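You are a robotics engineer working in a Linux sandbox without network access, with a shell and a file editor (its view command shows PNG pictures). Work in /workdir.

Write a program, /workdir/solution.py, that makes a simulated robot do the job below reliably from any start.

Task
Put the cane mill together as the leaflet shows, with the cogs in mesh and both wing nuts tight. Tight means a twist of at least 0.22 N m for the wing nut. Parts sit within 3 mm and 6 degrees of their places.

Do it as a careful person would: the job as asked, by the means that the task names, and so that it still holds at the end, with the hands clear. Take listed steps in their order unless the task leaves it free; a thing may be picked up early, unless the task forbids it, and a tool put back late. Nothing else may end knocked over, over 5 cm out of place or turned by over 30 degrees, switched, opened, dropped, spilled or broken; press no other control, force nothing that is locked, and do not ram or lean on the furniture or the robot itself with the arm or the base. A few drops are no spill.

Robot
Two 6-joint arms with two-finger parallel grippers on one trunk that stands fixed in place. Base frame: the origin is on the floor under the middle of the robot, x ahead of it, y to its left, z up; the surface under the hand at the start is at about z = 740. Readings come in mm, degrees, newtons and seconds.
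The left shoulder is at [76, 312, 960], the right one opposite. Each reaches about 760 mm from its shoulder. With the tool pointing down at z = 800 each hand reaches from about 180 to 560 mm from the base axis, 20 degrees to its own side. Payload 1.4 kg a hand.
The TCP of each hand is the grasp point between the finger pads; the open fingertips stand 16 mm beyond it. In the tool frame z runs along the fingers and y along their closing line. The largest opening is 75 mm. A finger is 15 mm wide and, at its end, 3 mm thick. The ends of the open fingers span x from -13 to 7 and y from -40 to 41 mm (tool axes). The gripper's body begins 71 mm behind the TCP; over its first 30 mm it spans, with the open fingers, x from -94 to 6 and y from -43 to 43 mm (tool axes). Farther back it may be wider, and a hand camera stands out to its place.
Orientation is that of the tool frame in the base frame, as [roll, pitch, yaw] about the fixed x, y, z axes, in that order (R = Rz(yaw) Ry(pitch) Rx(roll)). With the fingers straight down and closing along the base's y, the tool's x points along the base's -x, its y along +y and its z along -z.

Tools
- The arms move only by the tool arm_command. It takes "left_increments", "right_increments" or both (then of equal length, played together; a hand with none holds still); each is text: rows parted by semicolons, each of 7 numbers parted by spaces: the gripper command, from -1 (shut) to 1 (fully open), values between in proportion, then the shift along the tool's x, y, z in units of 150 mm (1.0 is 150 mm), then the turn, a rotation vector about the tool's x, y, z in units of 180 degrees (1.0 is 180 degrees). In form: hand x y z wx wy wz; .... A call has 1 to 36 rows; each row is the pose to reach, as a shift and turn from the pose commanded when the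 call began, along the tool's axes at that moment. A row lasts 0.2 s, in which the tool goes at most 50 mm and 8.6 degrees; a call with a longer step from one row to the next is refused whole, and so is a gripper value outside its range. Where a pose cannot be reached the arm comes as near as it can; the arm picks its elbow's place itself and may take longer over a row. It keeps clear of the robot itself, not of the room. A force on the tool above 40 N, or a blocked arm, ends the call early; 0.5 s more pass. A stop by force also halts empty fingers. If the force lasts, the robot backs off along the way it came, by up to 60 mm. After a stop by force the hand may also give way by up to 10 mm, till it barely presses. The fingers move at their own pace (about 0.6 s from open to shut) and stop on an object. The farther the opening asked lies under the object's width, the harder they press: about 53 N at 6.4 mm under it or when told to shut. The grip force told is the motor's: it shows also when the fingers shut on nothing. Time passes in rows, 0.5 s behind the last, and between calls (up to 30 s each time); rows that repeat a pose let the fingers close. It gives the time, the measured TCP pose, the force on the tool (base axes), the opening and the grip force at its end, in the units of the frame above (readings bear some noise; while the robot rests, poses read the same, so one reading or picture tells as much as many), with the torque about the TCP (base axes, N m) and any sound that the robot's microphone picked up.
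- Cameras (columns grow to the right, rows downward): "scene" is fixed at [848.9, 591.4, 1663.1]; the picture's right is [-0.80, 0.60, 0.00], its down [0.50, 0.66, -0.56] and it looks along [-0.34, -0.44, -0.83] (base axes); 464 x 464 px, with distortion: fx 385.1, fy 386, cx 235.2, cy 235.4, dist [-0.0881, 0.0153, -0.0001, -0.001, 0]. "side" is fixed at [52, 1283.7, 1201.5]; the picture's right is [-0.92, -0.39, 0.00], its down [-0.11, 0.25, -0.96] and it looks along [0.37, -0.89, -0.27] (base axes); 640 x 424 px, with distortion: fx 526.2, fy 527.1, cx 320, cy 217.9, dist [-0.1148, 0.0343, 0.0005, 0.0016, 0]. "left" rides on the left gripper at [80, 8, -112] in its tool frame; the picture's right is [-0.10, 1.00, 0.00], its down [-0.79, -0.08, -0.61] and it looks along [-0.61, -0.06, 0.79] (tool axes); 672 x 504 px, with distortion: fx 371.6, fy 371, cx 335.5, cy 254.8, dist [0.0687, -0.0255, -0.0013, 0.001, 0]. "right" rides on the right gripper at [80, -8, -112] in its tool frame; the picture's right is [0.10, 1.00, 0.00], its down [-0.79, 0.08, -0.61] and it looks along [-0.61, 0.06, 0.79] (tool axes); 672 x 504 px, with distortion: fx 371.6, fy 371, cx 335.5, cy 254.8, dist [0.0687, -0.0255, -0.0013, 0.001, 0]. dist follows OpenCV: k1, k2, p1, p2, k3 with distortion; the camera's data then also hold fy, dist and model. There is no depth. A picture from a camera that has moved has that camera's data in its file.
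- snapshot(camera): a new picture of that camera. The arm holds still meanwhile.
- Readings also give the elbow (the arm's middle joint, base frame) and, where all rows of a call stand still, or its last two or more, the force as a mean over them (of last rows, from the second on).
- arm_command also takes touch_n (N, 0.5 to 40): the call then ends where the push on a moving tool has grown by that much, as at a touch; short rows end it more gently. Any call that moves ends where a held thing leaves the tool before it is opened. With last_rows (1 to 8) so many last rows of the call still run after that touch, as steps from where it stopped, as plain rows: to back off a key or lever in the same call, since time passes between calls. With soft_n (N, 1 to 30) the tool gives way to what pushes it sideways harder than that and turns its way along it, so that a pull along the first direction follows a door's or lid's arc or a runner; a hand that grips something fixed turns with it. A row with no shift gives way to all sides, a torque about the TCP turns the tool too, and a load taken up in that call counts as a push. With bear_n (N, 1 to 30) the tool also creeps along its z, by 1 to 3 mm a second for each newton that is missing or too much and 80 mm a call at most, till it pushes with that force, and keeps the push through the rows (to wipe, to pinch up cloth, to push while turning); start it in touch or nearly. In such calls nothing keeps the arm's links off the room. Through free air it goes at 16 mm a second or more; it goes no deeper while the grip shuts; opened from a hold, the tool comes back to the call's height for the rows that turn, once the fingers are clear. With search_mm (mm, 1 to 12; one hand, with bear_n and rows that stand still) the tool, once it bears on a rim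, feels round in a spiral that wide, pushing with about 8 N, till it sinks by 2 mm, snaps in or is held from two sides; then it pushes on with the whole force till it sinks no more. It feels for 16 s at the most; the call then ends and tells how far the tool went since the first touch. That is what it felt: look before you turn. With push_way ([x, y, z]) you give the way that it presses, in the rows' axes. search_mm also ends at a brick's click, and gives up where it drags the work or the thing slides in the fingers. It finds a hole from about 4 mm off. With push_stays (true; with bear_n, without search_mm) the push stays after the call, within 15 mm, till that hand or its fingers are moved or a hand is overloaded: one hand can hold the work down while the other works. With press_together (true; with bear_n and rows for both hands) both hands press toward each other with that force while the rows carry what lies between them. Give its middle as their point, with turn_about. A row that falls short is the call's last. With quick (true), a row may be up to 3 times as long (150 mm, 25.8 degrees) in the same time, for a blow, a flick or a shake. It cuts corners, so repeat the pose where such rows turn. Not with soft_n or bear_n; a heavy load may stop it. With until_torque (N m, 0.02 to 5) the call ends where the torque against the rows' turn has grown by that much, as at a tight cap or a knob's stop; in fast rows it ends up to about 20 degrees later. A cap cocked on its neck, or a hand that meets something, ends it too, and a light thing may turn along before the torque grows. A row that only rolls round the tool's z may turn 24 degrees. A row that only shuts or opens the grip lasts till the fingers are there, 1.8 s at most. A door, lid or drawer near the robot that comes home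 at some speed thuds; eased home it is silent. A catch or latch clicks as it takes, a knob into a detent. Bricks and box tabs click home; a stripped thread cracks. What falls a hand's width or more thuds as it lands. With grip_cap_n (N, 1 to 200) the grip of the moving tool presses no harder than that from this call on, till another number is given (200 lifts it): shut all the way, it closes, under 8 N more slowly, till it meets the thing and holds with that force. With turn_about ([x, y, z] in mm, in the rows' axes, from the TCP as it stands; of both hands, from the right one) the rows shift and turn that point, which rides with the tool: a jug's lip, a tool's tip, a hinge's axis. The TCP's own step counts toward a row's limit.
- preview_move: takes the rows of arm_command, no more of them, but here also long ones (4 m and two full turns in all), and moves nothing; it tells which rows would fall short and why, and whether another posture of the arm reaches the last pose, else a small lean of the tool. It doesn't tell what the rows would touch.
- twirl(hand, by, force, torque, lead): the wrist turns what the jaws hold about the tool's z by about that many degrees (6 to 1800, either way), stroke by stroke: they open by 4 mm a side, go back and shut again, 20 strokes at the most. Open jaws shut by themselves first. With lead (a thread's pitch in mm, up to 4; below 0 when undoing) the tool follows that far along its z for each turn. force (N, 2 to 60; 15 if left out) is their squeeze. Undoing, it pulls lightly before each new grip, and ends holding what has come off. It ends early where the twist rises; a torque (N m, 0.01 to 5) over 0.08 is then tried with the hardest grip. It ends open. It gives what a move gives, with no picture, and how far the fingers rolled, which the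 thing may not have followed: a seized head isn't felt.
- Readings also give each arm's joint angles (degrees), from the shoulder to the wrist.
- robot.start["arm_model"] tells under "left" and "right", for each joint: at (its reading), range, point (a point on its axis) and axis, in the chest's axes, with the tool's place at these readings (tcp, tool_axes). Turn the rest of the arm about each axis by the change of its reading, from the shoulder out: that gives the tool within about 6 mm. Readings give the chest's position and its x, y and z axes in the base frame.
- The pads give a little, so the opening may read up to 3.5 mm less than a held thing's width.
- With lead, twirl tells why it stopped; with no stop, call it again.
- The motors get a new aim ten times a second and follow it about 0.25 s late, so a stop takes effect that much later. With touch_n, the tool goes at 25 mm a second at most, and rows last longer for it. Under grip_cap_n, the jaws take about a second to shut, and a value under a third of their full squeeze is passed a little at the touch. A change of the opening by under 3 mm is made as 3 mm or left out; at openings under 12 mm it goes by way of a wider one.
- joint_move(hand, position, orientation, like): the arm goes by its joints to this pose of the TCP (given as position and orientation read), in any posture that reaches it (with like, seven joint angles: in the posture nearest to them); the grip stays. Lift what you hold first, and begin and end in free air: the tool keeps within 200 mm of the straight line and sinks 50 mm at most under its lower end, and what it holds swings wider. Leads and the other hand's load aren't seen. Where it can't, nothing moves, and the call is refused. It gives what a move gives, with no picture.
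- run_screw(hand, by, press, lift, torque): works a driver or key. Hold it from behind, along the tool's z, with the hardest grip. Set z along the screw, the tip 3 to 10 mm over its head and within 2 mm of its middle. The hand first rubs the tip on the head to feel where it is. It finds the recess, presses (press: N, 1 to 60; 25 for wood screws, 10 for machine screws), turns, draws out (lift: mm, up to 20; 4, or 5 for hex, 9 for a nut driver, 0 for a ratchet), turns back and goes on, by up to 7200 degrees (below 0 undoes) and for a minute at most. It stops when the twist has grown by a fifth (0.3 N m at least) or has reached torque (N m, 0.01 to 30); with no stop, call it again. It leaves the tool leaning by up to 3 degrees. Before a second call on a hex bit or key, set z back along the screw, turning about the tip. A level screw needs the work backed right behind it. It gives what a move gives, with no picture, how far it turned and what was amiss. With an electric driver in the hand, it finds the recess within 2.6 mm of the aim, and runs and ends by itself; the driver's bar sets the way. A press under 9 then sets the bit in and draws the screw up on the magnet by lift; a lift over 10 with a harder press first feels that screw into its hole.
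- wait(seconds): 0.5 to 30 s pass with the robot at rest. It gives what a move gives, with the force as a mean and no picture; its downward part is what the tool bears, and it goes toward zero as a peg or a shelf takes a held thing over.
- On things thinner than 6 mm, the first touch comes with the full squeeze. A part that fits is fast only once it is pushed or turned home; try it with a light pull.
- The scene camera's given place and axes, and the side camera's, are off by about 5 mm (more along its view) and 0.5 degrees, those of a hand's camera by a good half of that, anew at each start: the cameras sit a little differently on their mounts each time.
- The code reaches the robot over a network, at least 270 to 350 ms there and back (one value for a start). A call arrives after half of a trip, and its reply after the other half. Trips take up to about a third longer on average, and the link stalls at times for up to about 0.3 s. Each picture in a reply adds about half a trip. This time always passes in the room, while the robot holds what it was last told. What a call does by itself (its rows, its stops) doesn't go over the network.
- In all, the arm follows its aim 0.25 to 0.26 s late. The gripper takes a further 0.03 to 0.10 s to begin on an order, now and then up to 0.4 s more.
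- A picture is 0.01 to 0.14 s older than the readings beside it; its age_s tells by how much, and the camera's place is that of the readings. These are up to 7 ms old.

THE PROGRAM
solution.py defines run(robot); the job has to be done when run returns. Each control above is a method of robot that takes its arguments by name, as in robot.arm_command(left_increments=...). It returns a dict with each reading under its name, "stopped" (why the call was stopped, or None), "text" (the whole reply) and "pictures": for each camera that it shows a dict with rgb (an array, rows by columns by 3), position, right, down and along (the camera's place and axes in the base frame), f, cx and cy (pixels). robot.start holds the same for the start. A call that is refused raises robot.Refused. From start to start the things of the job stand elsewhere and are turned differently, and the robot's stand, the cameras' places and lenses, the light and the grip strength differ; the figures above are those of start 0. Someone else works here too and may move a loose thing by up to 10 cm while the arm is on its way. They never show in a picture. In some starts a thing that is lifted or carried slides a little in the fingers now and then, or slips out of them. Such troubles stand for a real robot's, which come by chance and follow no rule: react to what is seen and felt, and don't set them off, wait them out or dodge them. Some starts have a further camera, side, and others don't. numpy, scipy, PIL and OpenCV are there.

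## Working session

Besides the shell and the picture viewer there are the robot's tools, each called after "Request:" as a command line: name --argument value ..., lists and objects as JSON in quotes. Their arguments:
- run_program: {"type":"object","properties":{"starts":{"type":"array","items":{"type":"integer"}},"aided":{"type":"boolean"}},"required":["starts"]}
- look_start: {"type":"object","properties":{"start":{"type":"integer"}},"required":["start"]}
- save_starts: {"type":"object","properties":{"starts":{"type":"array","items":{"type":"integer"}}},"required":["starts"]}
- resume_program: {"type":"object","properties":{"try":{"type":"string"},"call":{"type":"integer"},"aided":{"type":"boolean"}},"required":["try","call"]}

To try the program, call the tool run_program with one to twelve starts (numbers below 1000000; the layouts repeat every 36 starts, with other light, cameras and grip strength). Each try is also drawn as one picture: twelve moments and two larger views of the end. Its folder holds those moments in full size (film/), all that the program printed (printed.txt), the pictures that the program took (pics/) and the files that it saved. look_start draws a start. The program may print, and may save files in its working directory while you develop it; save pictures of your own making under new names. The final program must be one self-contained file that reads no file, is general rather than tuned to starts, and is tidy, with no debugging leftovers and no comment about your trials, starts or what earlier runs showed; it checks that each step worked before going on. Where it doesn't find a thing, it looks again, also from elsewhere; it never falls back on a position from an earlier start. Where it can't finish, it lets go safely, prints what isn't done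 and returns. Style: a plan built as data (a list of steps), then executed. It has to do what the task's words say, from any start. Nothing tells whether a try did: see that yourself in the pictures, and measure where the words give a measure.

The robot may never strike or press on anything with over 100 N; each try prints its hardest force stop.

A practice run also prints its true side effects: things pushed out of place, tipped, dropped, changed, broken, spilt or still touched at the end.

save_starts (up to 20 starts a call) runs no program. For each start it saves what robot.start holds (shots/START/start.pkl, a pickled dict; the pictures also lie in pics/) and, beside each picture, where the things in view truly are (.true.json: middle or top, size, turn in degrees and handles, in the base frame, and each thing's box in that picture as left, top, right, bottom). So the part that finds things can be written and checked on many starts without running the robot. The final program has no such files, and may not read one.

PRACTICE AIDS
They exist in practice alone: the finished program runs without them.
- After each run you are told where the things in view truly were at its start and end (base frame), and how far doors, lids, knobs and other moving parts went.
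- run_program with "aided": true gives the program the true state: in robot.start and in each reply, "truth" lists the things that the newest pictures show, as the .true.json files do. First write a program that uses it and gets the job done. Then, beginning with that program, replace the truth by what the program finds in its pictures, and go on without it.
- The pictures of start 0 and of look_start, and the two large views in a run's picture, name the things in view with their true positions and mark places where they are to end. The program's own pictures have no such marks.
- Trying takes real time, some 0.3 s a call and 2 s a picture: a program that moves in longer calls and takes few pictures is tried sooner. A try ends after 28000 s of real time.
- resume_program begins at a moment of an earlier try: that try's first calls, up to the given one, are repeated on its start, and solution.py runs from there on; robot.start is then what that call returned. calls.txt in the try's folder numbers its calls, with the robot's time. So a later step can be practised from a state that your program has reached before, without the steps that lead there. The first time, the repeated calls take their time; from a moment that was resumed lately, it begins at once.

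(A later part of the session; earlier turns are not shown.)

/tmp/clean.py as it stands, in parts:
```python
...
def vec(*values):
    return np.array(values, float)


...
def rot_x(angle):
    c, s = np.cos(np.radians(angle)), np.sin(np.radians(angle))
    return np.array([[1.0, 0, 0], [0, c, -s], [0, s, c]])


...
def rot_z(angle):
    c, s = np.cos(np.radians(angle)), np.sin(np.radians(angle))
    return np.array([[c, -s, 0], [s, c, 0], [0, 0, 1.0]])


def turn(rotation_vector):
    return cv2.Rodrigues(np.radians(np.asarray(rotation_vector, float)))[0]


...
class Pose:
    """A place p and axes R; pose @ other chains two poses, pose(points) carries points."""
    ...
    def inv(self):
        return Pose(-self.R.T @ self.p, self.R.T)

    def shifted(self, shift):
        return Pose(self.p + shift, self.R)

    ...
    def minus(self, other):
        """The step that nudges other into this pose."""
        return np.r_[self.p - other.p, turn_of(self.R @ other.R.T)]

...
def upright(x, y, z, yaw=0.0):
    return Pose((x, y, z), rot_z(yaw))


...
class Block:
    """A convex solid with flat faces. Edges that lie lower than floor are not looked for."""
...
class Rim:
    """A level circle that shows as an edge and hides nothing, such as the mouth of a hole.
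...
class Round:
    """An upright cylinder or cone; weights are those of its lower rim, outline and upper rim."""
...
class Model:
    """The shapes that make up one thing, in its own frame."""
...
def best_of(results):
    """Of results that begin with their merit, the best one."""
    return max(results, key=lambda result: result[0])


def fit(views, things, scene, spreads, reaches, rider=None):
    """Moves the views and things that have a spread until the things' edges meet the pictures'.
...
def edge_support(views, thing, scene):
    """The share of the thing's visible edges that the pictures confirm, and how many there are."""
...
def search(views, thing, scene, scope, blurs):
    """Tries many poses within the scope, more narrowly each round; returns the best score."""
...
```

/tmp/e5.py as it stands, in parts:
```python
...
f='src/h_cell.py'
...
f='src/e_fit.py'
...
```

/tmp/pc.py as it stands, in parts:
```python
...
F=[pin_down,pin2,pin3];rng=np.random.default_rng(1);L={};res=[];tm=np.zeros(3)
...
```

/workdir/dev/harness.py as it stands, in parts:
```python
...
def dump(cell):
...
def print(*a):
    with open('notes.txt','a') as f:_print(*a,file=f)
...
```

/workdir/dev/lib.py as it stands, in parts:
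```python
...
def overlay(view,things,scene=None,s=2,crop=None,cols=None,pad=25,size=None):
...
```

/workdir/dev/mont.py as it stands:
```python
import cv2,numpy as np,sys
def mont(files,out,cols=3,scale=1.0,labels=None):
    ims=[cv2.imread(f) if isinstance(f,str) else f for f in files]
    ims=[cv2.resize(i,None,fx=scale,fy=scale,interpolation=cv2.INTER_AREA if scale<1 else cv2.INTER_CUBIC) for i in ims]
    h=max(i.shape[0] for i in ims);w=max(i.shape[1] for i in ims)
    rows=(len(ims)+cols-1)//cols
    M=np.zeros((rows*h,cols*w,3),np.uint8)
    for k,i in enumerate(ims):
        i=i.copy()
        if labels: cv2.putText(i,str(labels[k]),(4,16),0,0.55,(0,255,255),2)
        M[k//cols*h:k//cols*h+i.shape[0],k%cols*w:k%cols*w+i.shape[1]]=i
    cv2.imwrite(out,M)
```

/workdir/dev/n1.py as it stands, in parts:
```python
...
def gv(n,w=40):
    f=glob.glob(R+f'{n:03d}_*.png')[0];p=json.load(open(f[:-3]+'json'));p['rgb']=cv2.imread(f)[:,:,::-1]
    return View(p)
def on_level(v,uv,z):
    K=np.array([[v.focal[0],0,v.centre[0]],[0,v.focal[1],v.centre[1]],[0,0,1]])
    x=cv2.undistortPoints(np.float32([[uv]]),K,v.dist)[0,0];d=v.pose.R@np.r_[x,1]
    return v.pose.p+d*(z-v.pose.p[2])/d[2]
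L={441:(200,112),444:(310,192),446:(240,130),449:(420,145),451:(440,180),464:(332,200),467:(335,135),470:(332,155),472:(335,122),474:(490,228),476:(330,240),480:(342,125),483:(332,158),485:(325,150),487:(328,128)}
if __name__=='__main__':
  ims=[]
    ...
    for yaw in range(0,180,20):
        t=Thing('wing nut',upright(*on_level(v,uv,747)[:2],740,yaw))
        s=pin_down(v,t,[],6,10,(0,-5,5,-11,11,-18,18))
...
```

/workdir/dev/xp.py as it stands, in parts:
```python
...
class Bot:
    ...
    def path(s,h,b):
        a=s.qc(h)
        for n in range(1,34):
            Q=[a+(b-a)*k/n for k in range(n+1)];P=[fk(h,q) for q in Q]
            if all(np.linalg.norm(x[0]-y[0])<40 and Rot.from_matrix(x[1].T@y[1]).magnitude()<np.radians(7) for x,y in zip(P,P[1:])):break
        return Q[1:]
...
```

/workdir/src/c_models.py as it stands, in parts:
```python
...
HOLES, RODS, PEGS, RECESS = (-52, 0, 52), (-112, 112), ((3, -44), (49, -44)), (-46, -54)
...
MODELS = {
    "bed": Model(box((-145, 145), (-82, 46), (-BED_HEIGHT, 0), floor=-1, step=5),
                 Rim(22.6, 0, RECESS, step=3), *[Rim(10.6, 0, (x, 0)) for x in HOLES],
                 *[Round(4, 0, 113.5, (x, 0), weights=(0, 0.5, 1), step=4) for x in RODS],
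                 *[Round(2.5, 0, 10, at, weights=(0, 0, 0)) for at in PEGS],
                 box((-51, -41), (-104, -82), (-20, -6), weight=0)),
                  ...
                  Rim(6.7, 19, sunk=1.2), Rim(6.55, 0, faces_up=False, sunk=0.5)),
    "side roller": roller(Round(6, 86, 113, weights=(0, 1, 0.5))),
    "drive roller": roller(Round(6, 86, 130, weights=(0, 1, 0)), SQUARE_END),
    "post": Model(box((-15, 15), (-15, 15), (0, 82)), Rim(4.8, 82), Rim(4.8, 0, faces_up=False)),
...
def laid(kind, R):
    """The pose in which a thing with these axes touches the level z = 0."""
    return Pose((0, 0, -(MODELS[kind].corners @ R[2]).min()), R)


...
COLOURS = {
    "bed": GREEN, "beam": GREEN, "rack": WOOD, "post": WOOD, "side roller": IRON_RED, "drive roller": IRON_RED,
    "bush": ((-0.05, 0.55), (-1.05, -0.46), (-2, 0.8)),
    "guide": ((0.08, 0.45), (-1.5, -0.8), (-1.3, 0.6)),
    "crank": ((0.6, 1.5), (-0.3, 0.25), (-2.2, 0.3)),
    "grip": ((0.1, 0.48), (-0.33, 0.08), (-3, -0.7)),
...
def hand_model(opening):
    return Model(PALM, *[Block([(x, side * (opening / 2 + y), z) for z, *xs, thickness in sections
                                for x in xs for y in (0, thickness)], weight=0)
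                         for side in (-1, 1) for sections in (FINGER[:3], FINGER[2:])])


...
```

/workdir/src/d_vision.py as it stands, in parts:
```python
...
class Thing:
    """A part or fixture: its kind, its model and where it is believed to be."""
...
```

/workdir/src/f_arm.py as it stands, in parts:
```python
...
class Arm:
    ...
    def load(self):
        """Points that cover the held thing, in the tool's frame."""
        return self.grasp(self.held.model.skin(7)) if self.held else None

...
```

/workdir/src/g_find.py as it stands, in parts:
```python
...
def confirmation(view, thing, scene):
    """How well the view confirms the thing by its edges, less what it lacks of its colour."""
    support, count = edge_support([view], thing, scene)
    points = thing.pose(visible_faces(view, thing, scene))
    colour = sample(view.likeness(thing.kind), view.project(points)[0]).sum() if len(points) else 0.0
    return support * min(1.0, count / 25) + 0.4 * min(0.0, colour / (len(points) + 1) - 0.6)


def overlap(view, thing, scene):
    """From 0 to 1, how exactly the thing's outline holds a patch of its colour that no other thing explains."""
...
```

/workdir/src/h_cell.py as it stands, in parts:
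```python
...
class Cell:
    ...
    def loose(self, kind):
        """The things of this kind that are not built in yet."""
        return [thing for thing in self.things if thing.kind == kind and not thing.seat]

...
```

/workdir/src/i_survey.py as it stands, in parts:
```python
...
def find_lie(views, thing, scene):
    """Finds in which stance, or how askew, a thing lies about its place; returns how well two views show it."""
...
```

View /workdir/dev/m0.png

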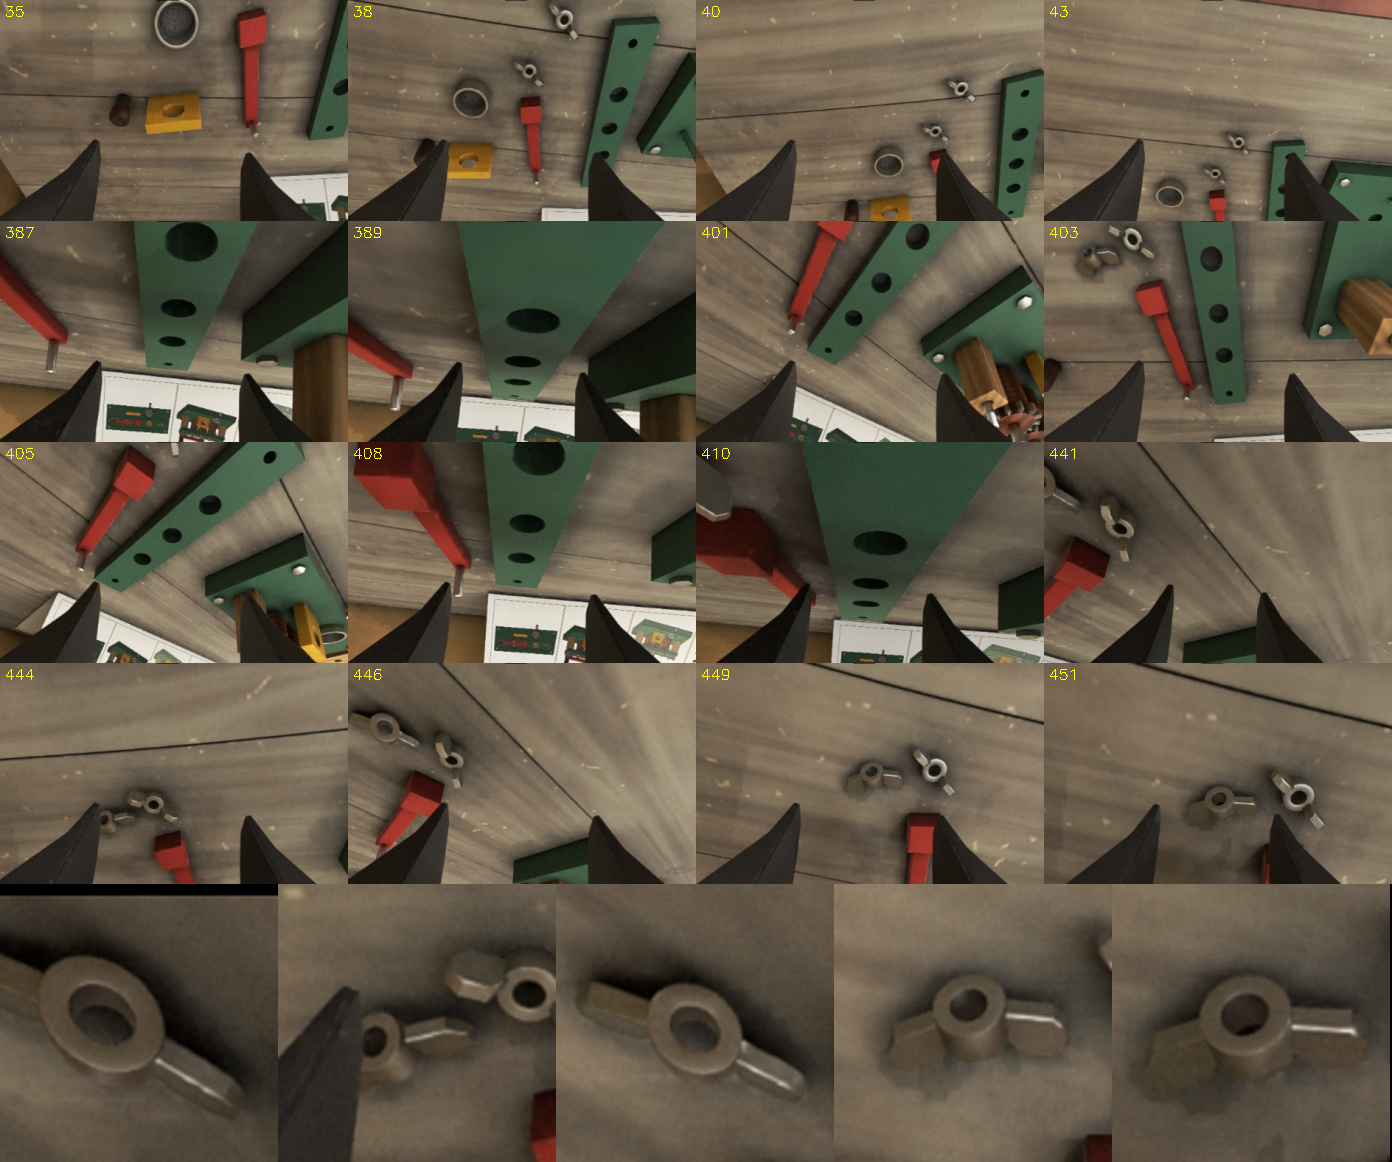

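```bash
cd /workdir/dev; sed -n 1,167p ../src/b_solids.py | grep -n "class Block" -A32; grep -n "class Round" -A30 ../src/b_solids.py;  grep -n "class Model" -A40 ../src/b_solids.py; cat > n2.py <<'E'
from n1 import *
bed=Thing('bed',upright(520,40,774,-90));B=bed.pose
marks=[bed,Thing('post',B@upright(RODS[0],0,0)),Thing('post',B@upright(RODS[1],0,0)),Thing('guide',B@upright(26,-44,0)),Thing('beam',B@upright(0,0,82))]
scene=marks+[Thing('side roller',B@upright(HOLES[0],0,-7.2,15)),Thing('drive roller',B@upright(HOLES[1],0,-7.2)),Thing('side roller',B@upright(HOLES[2],0,-7.2,15))]
class Fake: pass
import multiprocessing as mp
def cam(n):
    v=gv(n);name=os.path.basename(glob.glob(R+f'{n:03d}_*.png')[0])[4:-4]
    v.screens=[(hand_model(75),MOUNT[name].inv(),1.5)]
    s=v.pose;F=[]
    for a in itertools.product((-4,-2,0,2,4),(-4,-2,0,2,4),(0,)):
        v.pose=s@Pose(R=turn(a));fit([v],marks,scene,{v:loose(6,6,6,2,2,2)},(10,8,6,5,4,3,2,1.5,1))
        su,c=np.array([edge_support([v],m,scene) for m in marks]).T;F.append((su@c/(c.sum()+10),v.pose,c.sum()))
    b=best_of(F);print(n,name,round(b[0],2),round(b[2]),(s.inv()@b[1]).minus(Pose()),flush=True);return n,name,b[0],b[1].p,b[1].R,s.p,s.R
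def mount(name):
    sd=1 if name=='left' else -1
    r=np.array([[-.1*sd,1,0],[-.79,-.08*sd,-.61],[-.61,-.06*sd,.79]]).T;u,_,w=np.linalg.svd(r);return Pose((80,8*sd,-112),u@w)
MOUNT={n:mount(n) for n in('left','right')}
if __name__=='__main__':
    with mp.Pool(4) as P: out=P.map(cam,list(L)+[403,405])
    pickle.dump(out,open('n2.pkl','wb'))
E
nproc; time python3 n2.py
```

```text
7:class Block:
8-    """A convex solid with flat faces. Edges that lie lower than floor are not looked for."""
9-
10-    def __init__(self, corners, weight=1.0, floor=-np.inf, step=3.0):
11-        self.corners = np.array(corners, float)
12-        planes = ConvexHull(self.corners).equations
13-        self.planes = planes[np.unique(np.round(planes, 4) + 0.0, axis=0, return_index=True)[1]]
14-        on = np.abs(self.corners @ self.planes[:, :3].T + self.planes[:, 3]) < 1e-3
15-        points, tangents, faces = [np.zeros((0, 3))], [np.zeros((0, 3))], [np.zeros((0, 2), int)]
16-        for i, j in itertools.combinations(range(len(self.corners)), 2):
17-            shared = np.flatnonzero(on[i] & on[j])
18-            a, b = self.corners[i], self.corners[j]
19-            if weight and len(shared) >= 2 and max(a[2], b[2]) > floor:
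20-                count = max(1, int(norm(b - a) / step + 0.37))
21-                points.append(a + np.outer(spread(count), b - a))
22-                tangents.append(np.tile((b - a) / norm(b - a), (count, 1)))
23-                faces.append(np.tile(shared[:2], (count, 1)))
24-        self.points, self.tangents = np.vstack(points), np.vstack(tangents)
25-        self.faces, self.weight = np.vstack(faces), weight
26-
27-    def edges(self, eye):
28-        facing = self.planes[:, :3] @ eye + self.planes[:, 3] > 0
29-        fronts = facing[self.faces].sum(1)
30-        return self.points, self.tangents, self.weight * np.choose(fronts, [0.0, 1.0, 0.6])
31-
32-
33-class Rim:
34-    """A level circle that shows as an edge and hides nothing, such as the mouth of a hole.
35-
36-    One that is sunk under the face at z is put where it seems to lie on that face.
37-    """
38-    planes = corners = None
39-
69:class Round:
70-    """An upright cylinder or cone; weights are those of its lower rim, outline and upper rim."""
71-
72-    def __init__(self, radius, low, high, at=(0, 0), top_radius=None, weights=(0, 1, 1), step=2.5):
73-        self.radii = vec(radius, top_radius or radius)
74-        self.low, self.high, self.at, self.weights = low, high, vec(*at, 0), weights
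75-        self.rims = [Rim(r, z, at, step=step) for r, z in zip(self.radii, (low, high))]
76-        self.slope = (self.radii[0] - self.radii[1]) / (high - low)
77-        self.levels = spread(max(1, int((high - low) / step + 0.37)))
78-        angles = 2 * np.pi * spread(12)
79-        ring = np.c_[np.cos(angles), np.sin(angles), 0 * angles]
80-        self.corners = np.vstack([self.at + ring * r + z * UP for r, z in zip(self.radii, (low, high))])
81-        normals = (ring + self.slope * UP) / np.hypot(1, self.slope)
82-        offsets = -np.einsum("ij,ij->i", normals, self.at + ring * radius * 0.966 + low * UP)
83-        self.planes = np.vstack([np.c_[normals, offsets], [0, 0, 1, -high], [0, 0, -1, low]])
84-
85-    def edges(self, eye):
86-        found = []
87-        for rim, weight, sense in zip(self.rims, self.weights[::2], (-1, 1)):
88-            sight = eye - rim.points
89-            wall = np.einsum("ij,ij->i", rim.outward + self.slope * UP, sight) > 0
90-            fronts = wall.astype(int) + (sense * sight[:, 2] > 0)
91-            found.append((rim.points, rim.tangents, weight * np.choose(fronts, [0.0, 1.0, 0.6])))
92-        sight = eye - self.at - self.low * UP
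93-        cosine = (self.radii[0] - self.slope * sight[2]) / max(norm(sight[:2]), 1e-6)
94-        for sense in (-1, 1):
95-            angle = np.arctan2(sight[1], sight[0]) + sense * np.arccos(np.clip(cosine, -1, 1))
96-            out = vec(np.cos(angle), np.sin(angle), 0)
97-            a = self.at + out * self.radii[0] + self.low * UP
98-            b = self.at + out * self.radii[1] + self.high * UP
99-            count = len(self.levels)
109:class Model:
110-    """The shapes that make up one thing, in its own frame."""
111-
112-    def __init__(self, *shapes):
113-        self.shapes = shapes
114-        self.solids = [shape for shape in shapes if shape.planes is not None]
115-        self.corners = np.vstack([solid.corners for solid in self.solids])
116-        most = max(len(solid.planes) for solid in self.solids)
117-        self.planes = np.array([np.resize(solid.planes, (most, 4)) for solid in self.solids])
118-        self.middle = (self.corners.min(0) + self.corners.max(0)) / 2
119-        self.radius = np.linalg.norm(self.corners - self.middle, axis=1).max()
120-
121-    def edges(self, eye):
122-        """Points, tangents and weights of the edges that face an eye."""
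123-        return [np.concatenate(column) for column in zip(*(s.edges(eye) for s in self.shapes))]
124-
125-    def hides(self, eye, points, grown=-0.25):
126-        """Which points lie in or behind this thing, seen from the eye."""
127-        rays = points - eye
128-        share = np.clip(rays @ (self.middle - eye) / np.einsum("ij,ij->i", rays, rays), 0, 1)
129-        hidden = np.linalg.norm(eye + rays * share[:, None] - self.middle, axis=1) < self.radius + 3
130-        if hidden.any():
131-            outside = (self.planes[..., :3] @ eye + self.planes[..., 3] - grown)[..., None]
132-            rate = self.planes[..., :3] @ rays[hidden].T
133-            cross = -outside / np.where(np.abs(rate) < 1e-9, 1e-9, rate)
134-            enter = np.where(rate <= -1e-9, cross, 0).max(1)
135-            leave = np.where(rate > -1e-9, cross, 1).min(1)
136-            hidden[hidden] = (np.maximum(enter, 0) < np.minimum(leave, 1)).any(0)
137-        return hidden
138-
139-    def gaps(self, points):
140-        """How far each point lies outside this thing (a little less near its corners)."""
141-        return (self.planes[..., :3] @ points.T + self.planes[..., 3:]).max(1).min(0)
142-
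143-    @functools.cached_property
144-    def body(self):
145-        """The biggest of the solids."""
146-        return Model(max(self.solids, key=lambda solid: np.ptp(solid.corners, axis=0).prod()))
147-
148-    @functools.cached_property
149-    def paint(self):
2
451 right 0.13 12 [ 0.37  1.3  -0.9   1.2   4.41  0.29]
464 right 0.44 35 [ 3.3   1.4  -1.67  1.36  2.79  1.75]
467 left 0.46 141 [-5.34  4.24 -2.62  0.92  2.27  1.15]
446 right 0.54 157 [-6.92 -1.2   5.19  1.11  1.93  2.38]
441 right 0.4 184 [-8.92 -0.2   5.33  1.09  2.43  2.41]
449 right 0.39 12 [-0.84  1.03  0.41  1.08  0.37  1.24]
444 right 0.52 56 [ 8.86  5.65 14.49  1.92 -1.02  0.79]
470 left 0.57 269 [-6.9  -4.05 -5.05 -2.45  0.98 -0.21]
472 left 0.61 455 [-12.59   3.34   1.53  -0.29   2.88   1.75]
483 left 0.44 170 [-6.2  -0.95 -2.67 -0.75  2.33  2.04]
476 left 0.55 368 [-5.77 -2.98 -5.35 -2.4   0.81 -0.  ]
474 left 0.53 72 [ -0.79   5.4  -11.27  -0.08   0.01   0.4 ]
480 right 0.37 162 [-2.17 -0.15 -1.58  2.3   0.08  2.78]
485 left 0.53 272 [-6.62 -4.37 -4.95 -2.55  0.96 -0.12]
487 left 0.62 652 [-11.57  -4.58  -0.68  -2.17   1.8    1.16]
405 right 0.57 347 [-1.58  4.16  6.63  2.04  1.13  2.75]
403 right 0.35 221 [11.22 14.14 -4.05  3.43 -3.83  0.05]
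real	0m16.658s
user	0m30.691s
sys	0m0.225s
```

```bash
cd /workdir/dev; cat > n3.py <<'E'
from n2 import *
C={o[0]:o for o in pickle.load(open('n2.pkl','rb'))}
def tv(n):
    v=gv(n);o=C[n];v.screens=[(hand_model(75),MOUNT[o[1]].inv(),1.5)]
    v.pose=Pose(o[3],o[4])
    if n in(449,451,403,444): v.pose=Pose(o[5],o[6])@Pose((-3,0,3),turn((1.4,1.6,2.4)))
    return v
def full_nut():
    outline = [(6, 1.5), (6, 10), (11.3, 19.2), (18, 20.8), (21.8, 16), (20.3, 8), (15, 3)]
    wings = [Block([(side * x, y, z) for x, z in outline for y in (-2.2, 2.2)], weight=0.6, step=1.5) for side in (-1, 1)]
    return Model(Round(8.2, 0, 11, weights=(1, 1, 1), step=1.5), Rim(4.45, 11, weight=1, step=1.5), Rim(4.45, 0, weight=1, step=1.5, faces_up=False), *wings)
FULL=full_nut()
L2=dict(L);L2.update({441:(105,55),444:(245,205),446:(150,85),449:(340,155),451:(340,188),403:(165,48)})
def one(n):
    v=tv(n);F=[]
    for st in (rot_x(90),rot_x(115),rot_x(180)):
      for yaw in range(0,360,30):
        p=upright(0,0,740,yaw)@laid('wing nut',st);p=p.shifted((on_level(v,L2[n],749)-p((0,0,7)))*(1,1,0))
        t=Thing('wing nut',p,FULL)
        search([v],t,[],loose(6,6,6,15,15,15),(10,6,4,2))
        fit([v],[t],[],{t:loose(3,3,3,7,7,6)},(6,4,3,2,1.5,1,1))
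        F.append((edge_support([v],t,[])[0],t.pose))
    e,p=best_of(F);t=Thing('wing nut',p);t2=Thing('wing nut',p,FULL)
    print(n,p((0,0,5)),'tilt %.0f roll %.0f'%(p.tilt,np.degrees(np.arcsin(p.R[2,0]))),'axis',p.R[:,2],'full %.2f old %.2f conf %.2f ovl %.2f'%(e,edge_support([v],t,[])[0],confirmation(v,t,[]),overlap(v,t,[])),flush=True)
    return overlay(v,[t2],crop='auto',size=336,pad=12)[:336,:336]
if __name__=='__main__':
    ns=[403,441,444,446,449,451,464,467,470,480,483,485]
    with mp.Pool(2) as P: ims=P.map(one,ns)
    cv2.imwrite('m0.png',np.vstack([np.hstack(ims[i:i+4]) for i in range(0,12,4)]))
E
time python3 n3.py
```

```text
444 [ 481.29 -318.67  750.55] tilt 140 roll -14 axis [ 0.6  -0.24 -0.77] full 0.46 old 0.37 conf 0.31 ovl 0.33
403 [ 489.98 -309.12  743.69] tilt 121 roll 4 axis [ 0.8   0.3  -0.52] full 0.37 old 0.48 conf 0.46 ovl 0.26
446 [ 495.3  -325.63  745.65] tilt 135 roll 3 axis [ 0.66  0.25 -0.71] full 0.51 old 0.60 conf 0.59 ovl 0.39
441 [ 494.21 -325.82  750.53] tilt 121 roll -1 axis [ 0.8   0.3  -0.51] full 0.50 old 0.54 conf 0.38 ovl 0.16
449 [ 487.89 -323.83  741.21] tilt 127 roll 8 axis [ 0.74  0.31 -0.6 ] full 0.41 old 0.49 conf 0.49 ovl 0.38
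464 [364.61  43.4  751.14] tilt 90 roll 5 axis [-0.96  0.27 -0.01] full 0.58 old 0.68 conf 0.46 ovl 0.01
451 [ 486.88 -325.63  745.69] tilt 120 roll 0 axis [ 0.81  0.31 -0.5 ] full 0.42 old 0.52 conf 0.52 ovl 0.29
467 [370.59  40.37 740.08] tilt 96 roll -11 axis [-0.96  0.25 -0.11] full 0.43 old 0.53 conf 0.29 ovl 0.00
470 [374.75  44.44 743.35] tilt 83 roll -12 axis [-0.95  0.3   0.12] full 0.42 old 0.49 conf 0.48 ovl 0.22
483 [371.61  42.93 743.65] tilt 88 roll -15 axis [-0.96  0.27  0.03] full 0.34 old 0.38 conf 0.24 ovl 0.10
480 [365.46  46.19 753.99] tilt 155 roll 25 axis [-0.26 -0.33 -0.91] full 0.30 old 0.28 conf 0.06 ovl 0.04
485 [373.59  44.51 744.74] tilt 88 roll -13 axis [-0.95  0.31  0.03] full 0.43 old 0.53 conf 0.53 ovl 0.23
real	0m9.363s
user	0m17.739s
sys	0m0.229s
```

View /workdir/dev/m0.png

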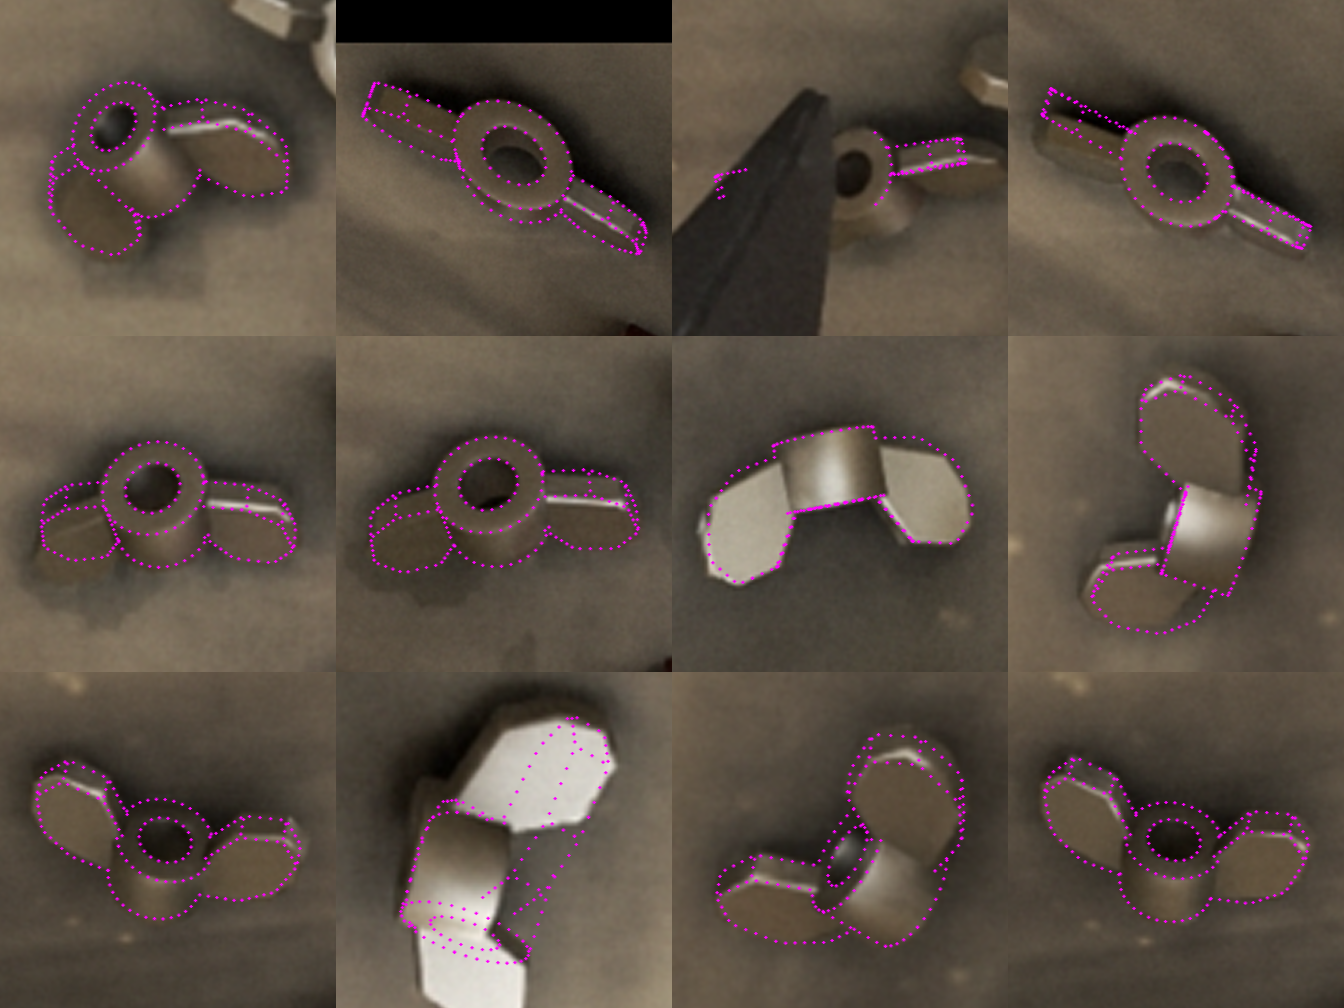

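```bash
cd /workdir/dev; cat > n4.py <<'E'
from n3 import *
a,b=[tv(n).pose@MOUNT['right'].inv() for n in (451,464)]
print('tool at take',a.p,'z',a.R[:,2],'y',a.R[:,1]);print('tool at letgo',b.p,'z',b.R[:,2],'y',b.R[:,1]);print('axis carried',b.R@a.R.T@vec(.81,.31,-.5))
def note(*a): print('  ',*[np.round(x,2) if not isinstance(x,(str,tuple)) else x for x in a[:6]],[(round(float(x[0])),x[1]) for x in a[6:]])
import lib;lib.note=note
crank=Thing('crank',upright(584,-258,740,13)@upright(-57.5,0,0));other=Thing('wing nut',upright(488,-283,740,58))
import time
for ns,p in (((444,446),upright(415,-225,740,30)),((467,470),upright(372,44,740,90)),((474,476),upright(372,44,740,90)),((483,485),upright(372,44,740,90)),((449,451),upright(490,-322,740,90))):
    t=Thing('wing nut',p);V=[tv(n) for n in ns];t0=time.time()
    m=find_lie(V,t,scene+[crank,other]);print(ns,round(m,2),'roll',np.degrees(np.arcsin(t.pose.R[2,0])).round(),round(time.time()-t0))
E
time python3 n4.py
```

```text
tool at take [ 488.72 -325.16  781.3 ] z [ 0.03 -0.03 -1.  ] y [-0.1   0.99 -0.04]
tool at letgo [346.88  52.68 797.45] z [ 0.45 -0.29 -0.85] y [-0.51 -0.86  0.02]
axis carried [-0.5  -0.01 -0.87]
   examined wing nut 0.45 [ 491.79 -324.47  745.98] 130.83 [ 0.51  0.56 -0.65] [(42, 130), (35, 158), (35, 134), (34, 166), (29, 46), (17, 46), (23, 52)]
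(444, 446) 0.45 roll -5.0 12
   examined wing nut 0.37 [375.41  43.57 749.68] 94.86 [-0.96  0.26 -0.08] [(37, 94), (36, 95), (33, 96), (31, 92), (22, 85), (28, 85), (25, 84)]
(467, 470) 0.37 roll -16.0 8
   examined wing nut 0.5 [361.52  52.2  751.06] 119.71 [ 0.18 -0.85 -0.5 ] [(50, 120), (49, 120), (49, 120), (48, 179), (33, 67), (39, 61), (28, 64)]
(474, 476) 0.5 roll -0.0 9
   examined wing nut 0.44 [375.63  43.77 747.2 ] 90.73 [-0.96  0.29 -0.01] [(44, 91), (44, 91), (42, 1), (42, 1), (28, 91), (33, 92), (33, 90)]
(483, 485) 0.44 roll -14.0 9
   examined wing nut 0.9 [ 471.41 -281.94  739.65] 0.57 [-0.01 -0.01  1.  ] [(90, 0), (90, 0), (87, 180), (84, 1), (71, 174), (75, 175), (72, 178)]
(449, 451) 0.9 roll 1.0 13
real	0m50.669s
user	0m50.197s
sys	0m0.419s
```

```bash
cd /workdir/dev; cat build.py; ls; ls ../src; cat harness.py 2>/dev/null || cat z_*.py 2>/dev/null | head -120; ls ../runs/032_start149 | head -40
```

```text
"""build.py clean | dev 'run body' : writes /workdir/solution.py"""
import glob,re,sys,ast,builtins
src='\n\n\n'.join(open(f).read().strip('\n') for f in sorted(glob.glob('/workdir/src/[a-y]_*.py')))+'\n'
if sys.argv[1]=='clean':
    src=re.sub(r'(?m)^ +(note|checkpoint)\(.*\n','',src)
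else:
    src+='\nimport glob,os,json\n'+open('/workdir/dev/harness.py').read()+'\n'+open('/workdir/dev/x2.py').read()+'\n'+open('/workdir/dev/x3.py').read()+'\ndef run(robot):\n    '+sys.argv[2]+'\n'
tree=ast.parse(src);out=sys.argv[3] if len(sys.argv)>3 else '/workdir/solution.py'
open(out,'w').write(src)
if sys.argv[1]=='clean':
    stores=set(dir(builtins));loads=set();attrs=set()
    for n in ast.walk(tree):
        if isinstance(n,ast.Name):(loads if isinstance(n.ctx,ast.Load) else stores).add(n.id)
        elif isinstance(n,(ast.FunctionDef,ast.ClassDef)):stores.add(n.name)
        elif isinstance(n,ast.arg):stores.add(n.arg)
        elif isinstance(n,ast.alias):stores.add((n.asname or n.name).split('.')[0])
        elif isinstance(n,ast.ExceptHandler) and n.name:stores.add(n.name)
        elif isinstance(n,ast.Attribute):attrs.add(n.attr)
    print('undefined',loads-stores);print('never used',stores-loads-attrs-set(dir(builtins)))
    for f in ast.walk(tree):
        if isinstance(f,ast.FunctionDef):
            S={n.id for n in ast.walk(f) if isinstance(n,ast.Name) and isinstance(n.ctx,ast.Store)}|{a.arg for a in f.args.args};L={n.id for n in ast.walk(f) if isinstance(n,ast.Name) and isinstance(n.ctx,ast.Load)}
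            if S-L-{'_','self'}:print('unused in',f.name,S-L-{'_','self'})
    print('long lines',[(i+1,len(l)) for i,l in enumerate(src.split('\n')) if len(l)>128])
print(len(src.split('\n')),'lines')
S5.pkl
__pycache__
an1.py
an2.py
an3.py
an4.py
an5.py
an6.py
bed.pkl
beds0.pkl
build.py
col.pkl
ed.py
fake.py
fitarm.py
fitbed.py
fitfinger.py
fitfinger0.py
fitnut.py
fitparts.py
fitparts2.py
fitparts3.py
frame5.py
harness.py
kin0.py
lg.py
lib.py
m0.png
m1.png
m2.png
mont.py
mp.py
n1.py
n2.pkl
n2.py
n3.py
n4.py
sba.py
src_v1
t1.py
t10.py
t11.py
t12.py
t13.py
t2.py
t3.py
t4.py
t5.py
t6.py
t7.py
t8.py
t9.py
views5.pkl
views5t.pkl
vw.py
x1.py
x2.py
x3.py
xp.py
a_head.py
b_solids.py
c_models.py
d_vision.py
e_fit.py
f_arm.py
g_find.py
h_cell.py
i_survey.py
j_grasp.py
k_put.py
l_relay.py
m_nut.py
y_plan.py
"""logging around the source pieces; exec'd into the solution namespace"""
import time,pickle,traceback,sys
LOG=[];T0=time.time()
_send,_snap=Arm.send,Arm.snapshot
def send(self,commands,opening=None,**o):
    q0=self.posture;r=_send(self,commands,opening,**o)
    p=self.reply;n=self.name
    LOG.append(dict(k='move',arm=n,t=p['t'],rows=len(commands),q0=q0,q=self.posture,sent=self.sent,ways=self.ways.copy(),bias=self.bias.copy(),band=self.band.copy(),width=self.width,held=self.held and self.held.kind,tool=self.tool.p,toolR=self.tool.R,
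      force=p.get(n+'_mean force',p[n+'_wrist_force']),moment=p[n+'_moment'],text=[l for l in p['text'].split('\n') if not l.startswith(('left_','right_','chest','t:','left joints','right joints'))],caller=[f.name for f in traceback.extract_stack(limit=5)[:-1]],call=self.robot.n))
    for k in p:
        if 'reach' in k or 'sound' in k or 'heard' in k: print('!!',k,p[k])
    if r:print('      stopped',r[:90],[v for k,v in p.items() if 'first touch' in k])
    return r
def snapshot(self):
    v=_snap(self)
    for e in [e for e in LOG if 'view' in e][:-20]:freeze(e)
    LOG.append(dict(k='view',arm=self.name,view=v,q=self.posture,width=self.width,call=self.robot.n,t=self.reply['t'],mount=(self.mount.p,self.mount.R),p0=(v.pose.p,v.pose.R),caller=[f.name for f in traceback.extract_stack(limit=5)[:-1]]));return v
def freeze(e):
    v=e.pop('view');e.update(p=v.pose.p,R=v.pose.R,things=getattr(v,'things',None))
Arm.send,Arm.snapshot=send,snapshot
class Counted:
    def __init__(s,r):s.r=r;s.n=0;s.start=r.start;s.Refused=r.Refused
    def __getattr__(s,k):
        f=getattr(s.r,k)
        def g(**a):
            s.n+=1;return f(**a)
        return g
def dump(cell):
    out=[]
    for e in LOG:
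        e=dict(e)
        if 'view' in e:freeze(e)
        out.append(e)
    pickle.dump(dict(log=out,arms={n:dict(errors=a.errors) for n,a in cell.arms.items()},things=[(t.kind,t.pose.p,t.pose.R) for t in cell.things],bed=cell.bed and (cell.bed.pose.p,cell.bed.pose.R)),open('log.pkl','wb'))
    print('real',round(time.time()-T0),'cpu',round(time.process_time()),'MB',__import__('resource').getrusage(0).ru_maxrss//1000)

_fit=fit
def fit(views,things,scene,spreads,reaches,rider=None):
    r=_fit(views,things,scene,spreads,reaches,rider)
    for v in views:
        d=dict(getattr(v,'td',{}));d.update({id(t):(t.kind,t.pose.p,t.pose.R) for t in things});v.td=d;v.things=list(d.values())
    return r
def say(*a):print(*[np.round(x,1) if isinstance(x,(np.ndarray,float,np.floating)) else x for x in a])
def _pk(v):return ('P',v.p,v.R) if isinstance(v,Pose) else [_pk(x) for x in v] if isinstance(v,list) else v
def _up(v):return [_up(x) for x in v] if isinstance(v,list) else Pose(v[1],v[2]) if isinstance(v,tuple) and v and isinstance(v[0],str) and v[0]=='P' else v
def save(cell,name,**more):
    T=cell.things;A={n:{k:_pk(v) for k,v in a.__dict__.items() if k not in('robot','reply','held','first_picture','mate')}|{'held':T.index(a.held) if a.held else None} for n,a in cell.arms.items()}
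    pickle.dump(dict(call=cell.robot.n,built={k:T.index(t) for k,t in cell.built.items()},things=[{k:_pk(v) for k,v in t.__dict__.items() if k!='model' and not isinstance(v,Thing)} for t in T],arms=A,more={k:_pk(v) for k,v in more.items()}),open(f'cp_{name}.pkl','wb'))
def restore(robot,path):
    S=pickle.load(open(glob.glob(path)[0],'rb'));robot=Counted(robot);robot.n=S['call'];c=Cell.__new__(Cell);c.robot=robot;c.dice=np.random.default_rng(1);c.things=[];c.missing=[];c.arms={}
    for d in S['things']:
        t=Thing(d['kind'],None);t.__dict__.update({k:_up(v) for k,v in d.items()});c.things.append(t)
    c.bed=c.things[0];c.built={k:c.things[i] for k,i in S['built'].items()}
    for n,d in S['arms'].items():
        a=c.arms[n]=Arm.__new__(Arm);a.span=0;a.swing=0.;a.__dict__.update({k:_up(v) for k,v in d.items()});a.robot=robot;a.held=None if d['held'] is None else c.things[d['held']];a.read(robot.start);a.first_picture=getattr(a,'first_picture',None) or json.load(open(os.path.dirname(glob.glob(path)[0])+f'/pics/000_{n}.json'))|{'rgb':np.zeros((504,672,3),np.uint8)};a.span=a.span or a.width
    c.arms['left'].mate,c.arms['right'].mate=c.arms['right'],c.arms['left']
    return c,{k:_up(v) for k,v in S['more'].items()}
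_print=print
def print(*a):
    with open('notes.txt','a') as f:_print(*a,file=f)
CELL=[]
def note(what,*a):
    cell=CELL[0];B=cell.bed.pose.R if cell.bed else np.eye(3);out=[]
    for x in a:
        if isinstance(x,Pose):
            arm=[r for r in cell.arms.values() if r.held][0];d=(arm.tool@arm.grasp).minus(x);out+=[np.r_[d[:3]@B],np.r_[d[3:]@B],'F',np.array(arm.reply[arm.name+'_wrist_force'])]
        elif isinstance(x,np.ndarray):out.append(x)
        elif isinstance(x,tuple):out+=[round(float(y),2) for y in x]
        else:out.append(x)
    say('   ',cell.robot.n,round(max(r.reply['t'] for r in cell.arms.values())),what,*out)
_cinit=Cell.__init__
def cinit(self,robot):_cinit(self,robot);CELL[:]=[self]
Cell.__init__=cinit
_restore=restore
def restore(robot,path):
    c,M=_restore(robot,path);CELL[:]=[c];return c,M
def checkpoint(name,**more):
    try:save(CELL[0],name.replace(' ','_'),**more)
    except Exception as e:print('no checkpoint',repr(e)[:200])
def guarded(cell,f):
    try:f()
    except Trouble as t:say('TROUBLE',t,cell.robot.n)
    except Exception:print(traceback.format_exc())
    finally:dump(cell)
def start_no():
    import re;m=re.search(r'start(\d+)',os.getcwd());return int(m.group(1)) if m else -1
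calls.txt
cp_beam.pkl
cp_beam_held.pkl
cp_crank.pkl
cp_crank_held.pkl
cp_crank_square.pkl
cp_crank_still_square.pkl
cp_drive_roller.pkl
cp_drive_roller_held.pkl
cp_grip.pkl
cp_grip_held.pkl
cp_guide.pkl
cp_guide_held.pkl
cp_left_lower_bush.pkl
cp_left_lower_bush_held.pkl
cp_left_post.pkl
cp_left_post_held.pkl
cp_left_post_square.pkl
cp_left_roller.pkl
cp_left_roller_held.pkl
cp_left_upper_bush.pkl
cp_left_upper_bush_held.pkl
cp_left_wing_nut.pkl
cp_left_wing_nut_held.pkl
cp_left_wing_nut_tight.pkl
cp_middle_lower_bush.pkl
cp_middle_lower_bush_held.pkl
cp_middle_upper_bush.pkl
cp_middle_upper_bush_held.pkl
cp_right_lower_bush.pkl
cp_right_lower_bush_held.pkl
cp_right_post.pkl
cp_right_post_held.pkl
cp_right_post_square.pkl
cp_right_roller.pkl
cp_right_roller_held.pkl
cp_right_upper_bush.pkl
cp_right_upper_bush_held.pkl
cp_right_wing_nut.pkl
cp_right_wing_nut_held.pkl
```

```bash
cd /workdir/dev; cat > n5.py <<'E'
from n3 import *
# best two-view edge support for each class of stance
def pair(arg):
    ns,at=arg;V=[tv(n) for n in ns];second=V[1].pose;out={}
    for name,st in (('up',np.eye(3)),('90a',rot_x(90)@rot_z(15)),('90b',rot_x(90)@rot_z(-15)),('121',rot_x(121)),('180',rot_x(180))):
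      F=[]
      for yaw in range(0,360,30):
        p=upright(0,0,740,yaw)@laid('wing nut',st);p=p.shifted((vec(*at,0)-p((0,0,5.5)))*(1,1,0))
        for M,k in ((None,0),(FULL,1)):
          t=Thing('plain',p,M or MODELS['wing nut']);V[1].pose=second
          search(V,t,[],loose(12,12,4,0,0,15),(10,6,4,2))
          fit(V,[t],[],{t:loose(3,3,3,1.5,1.5,6),V[1]:loose(2,2,2,0,0,0)},(6,4,3,2,1.5,1,1))
          F.append((k,np.mean([edge_support([v],t,[])[0] for v in V]),round(t.pose.tilt)))
      out[name]=[tuple(np.round(max(f[1:] for f in F if f[0]==k),2).tolist()) for k in (0,1)]
    print(ns,at,out,flush=True)
COLOURS['plain']=COLOURS['wing nut']
if __name__=='__main__':
    with mp.Pool(2) as P: P.map(pair,[((444,446),(492,-324)),((467,470),(372,44)),((474,476),(372,44)),((483,485),(372,44)),((441,451),(492,-324)),((480,485),(372,44)),((444,446),(485,-283)),((467,470),(352,-10))],1)
E
time python3 n5.py
```

```text
(444, 446) (492, -324) {'up': [(0.32, 1.0), (0.32, 1.0)], '90a': [(0.28, 90.0), (0.27, 90.0)], '90b': [(0.32, 89.0), (0.23, 89.0)], '121': [(0.37, 121.0), (0.37, 121.0)], '180': [(0.26, 180.0), (0.22, 180.0)]}
(467, 470) (372, 44) {'up': [(0.31, 1.0), (0.22, 1.0)], '90a': [(0.37, 92.0), (0.29, 91.0)], '90b': [(0.48, 92.0), (0.39, 90.0)], '121': [(0.28, 120.0), (0.23, 118.0)], '180': [(0.26, 179.0), (0.18, 179.0)]}
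(474, 476) (372, 44) {'up': [(0.32, 1.0), (0.31, 0.0)], '90a': [(0.3, 90.0), (0.28, 91.0)], '90b': [(0.47, 90.0), (0.44, 90.0)], '121': [(0.38, 121.0), (0.31, 121.0)], '180': [(0.35, 179.0), (0.33, 180.0)]}
(483, 485) (372, 44) {'up': [(0.33, 1.0), (0.22, 1.0)], '90a': [(0.33, 91.0), (0.27, 91.0)], '90b': [(0.48, 91.0), (0.4, 90.0)], '121': [(0.28, 121.0), (0.18, 121.0)], '180': [(0.32, 179.0), (0.23, 179.0)]}
(441, 451) (492, -324) {'up': [(0.29, 3.0), (0.23, 1.0)], '90a': [(0.25, 90.0), (0.18, 90.0)], '90b': [(0.21, 90.0), (0.18, 91.0)], '121': [(0.32, 120.0), (0.32, 120.0)], '180': [(0.29, 179.0), (0.2, 179.0)]}
(480, 485) (372, 44) {'up': [(0.31, 1.0), (0.23, 1.0)], '90a': [(0.33, 91.0), (0.27, 90.0)], '90b': [(0.46, 91.0), (0.39, 90.0)], '121': [(0.28, 121.0), (0.19, 122.0)], '180': [(0.27, 179.0), (0.2, 180.0)]}
(444, 446) (485, -283) {'up': [(0.44, 0.0), (0.37, 1.0)], '90a': [(0.31, 91.0), (0.24, 91.0)], '90b': [(0.33, 92.0), (0.27, 91.0)], '121': [(0.38, 122.0), (0.27, 121.0)], '180': [(0.37, 179.0), (0.31, 179.0)]}
(467, 470) (352, -10) {'up': [(0.11, 0.0), (0.08, 0.0)], '90a': [(0.13, 90.0), (0.09, 90.0)], '90b': [(0.12, 90.0), (0.09, 90.0)], '121': [(0.18, 122.0), (0.1, 121.0)], '180': [(0.1, 180.0), (0.07, 179.0)]}
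real	0m30.380s
user	0m54.347s
sys	0m0.233s
```

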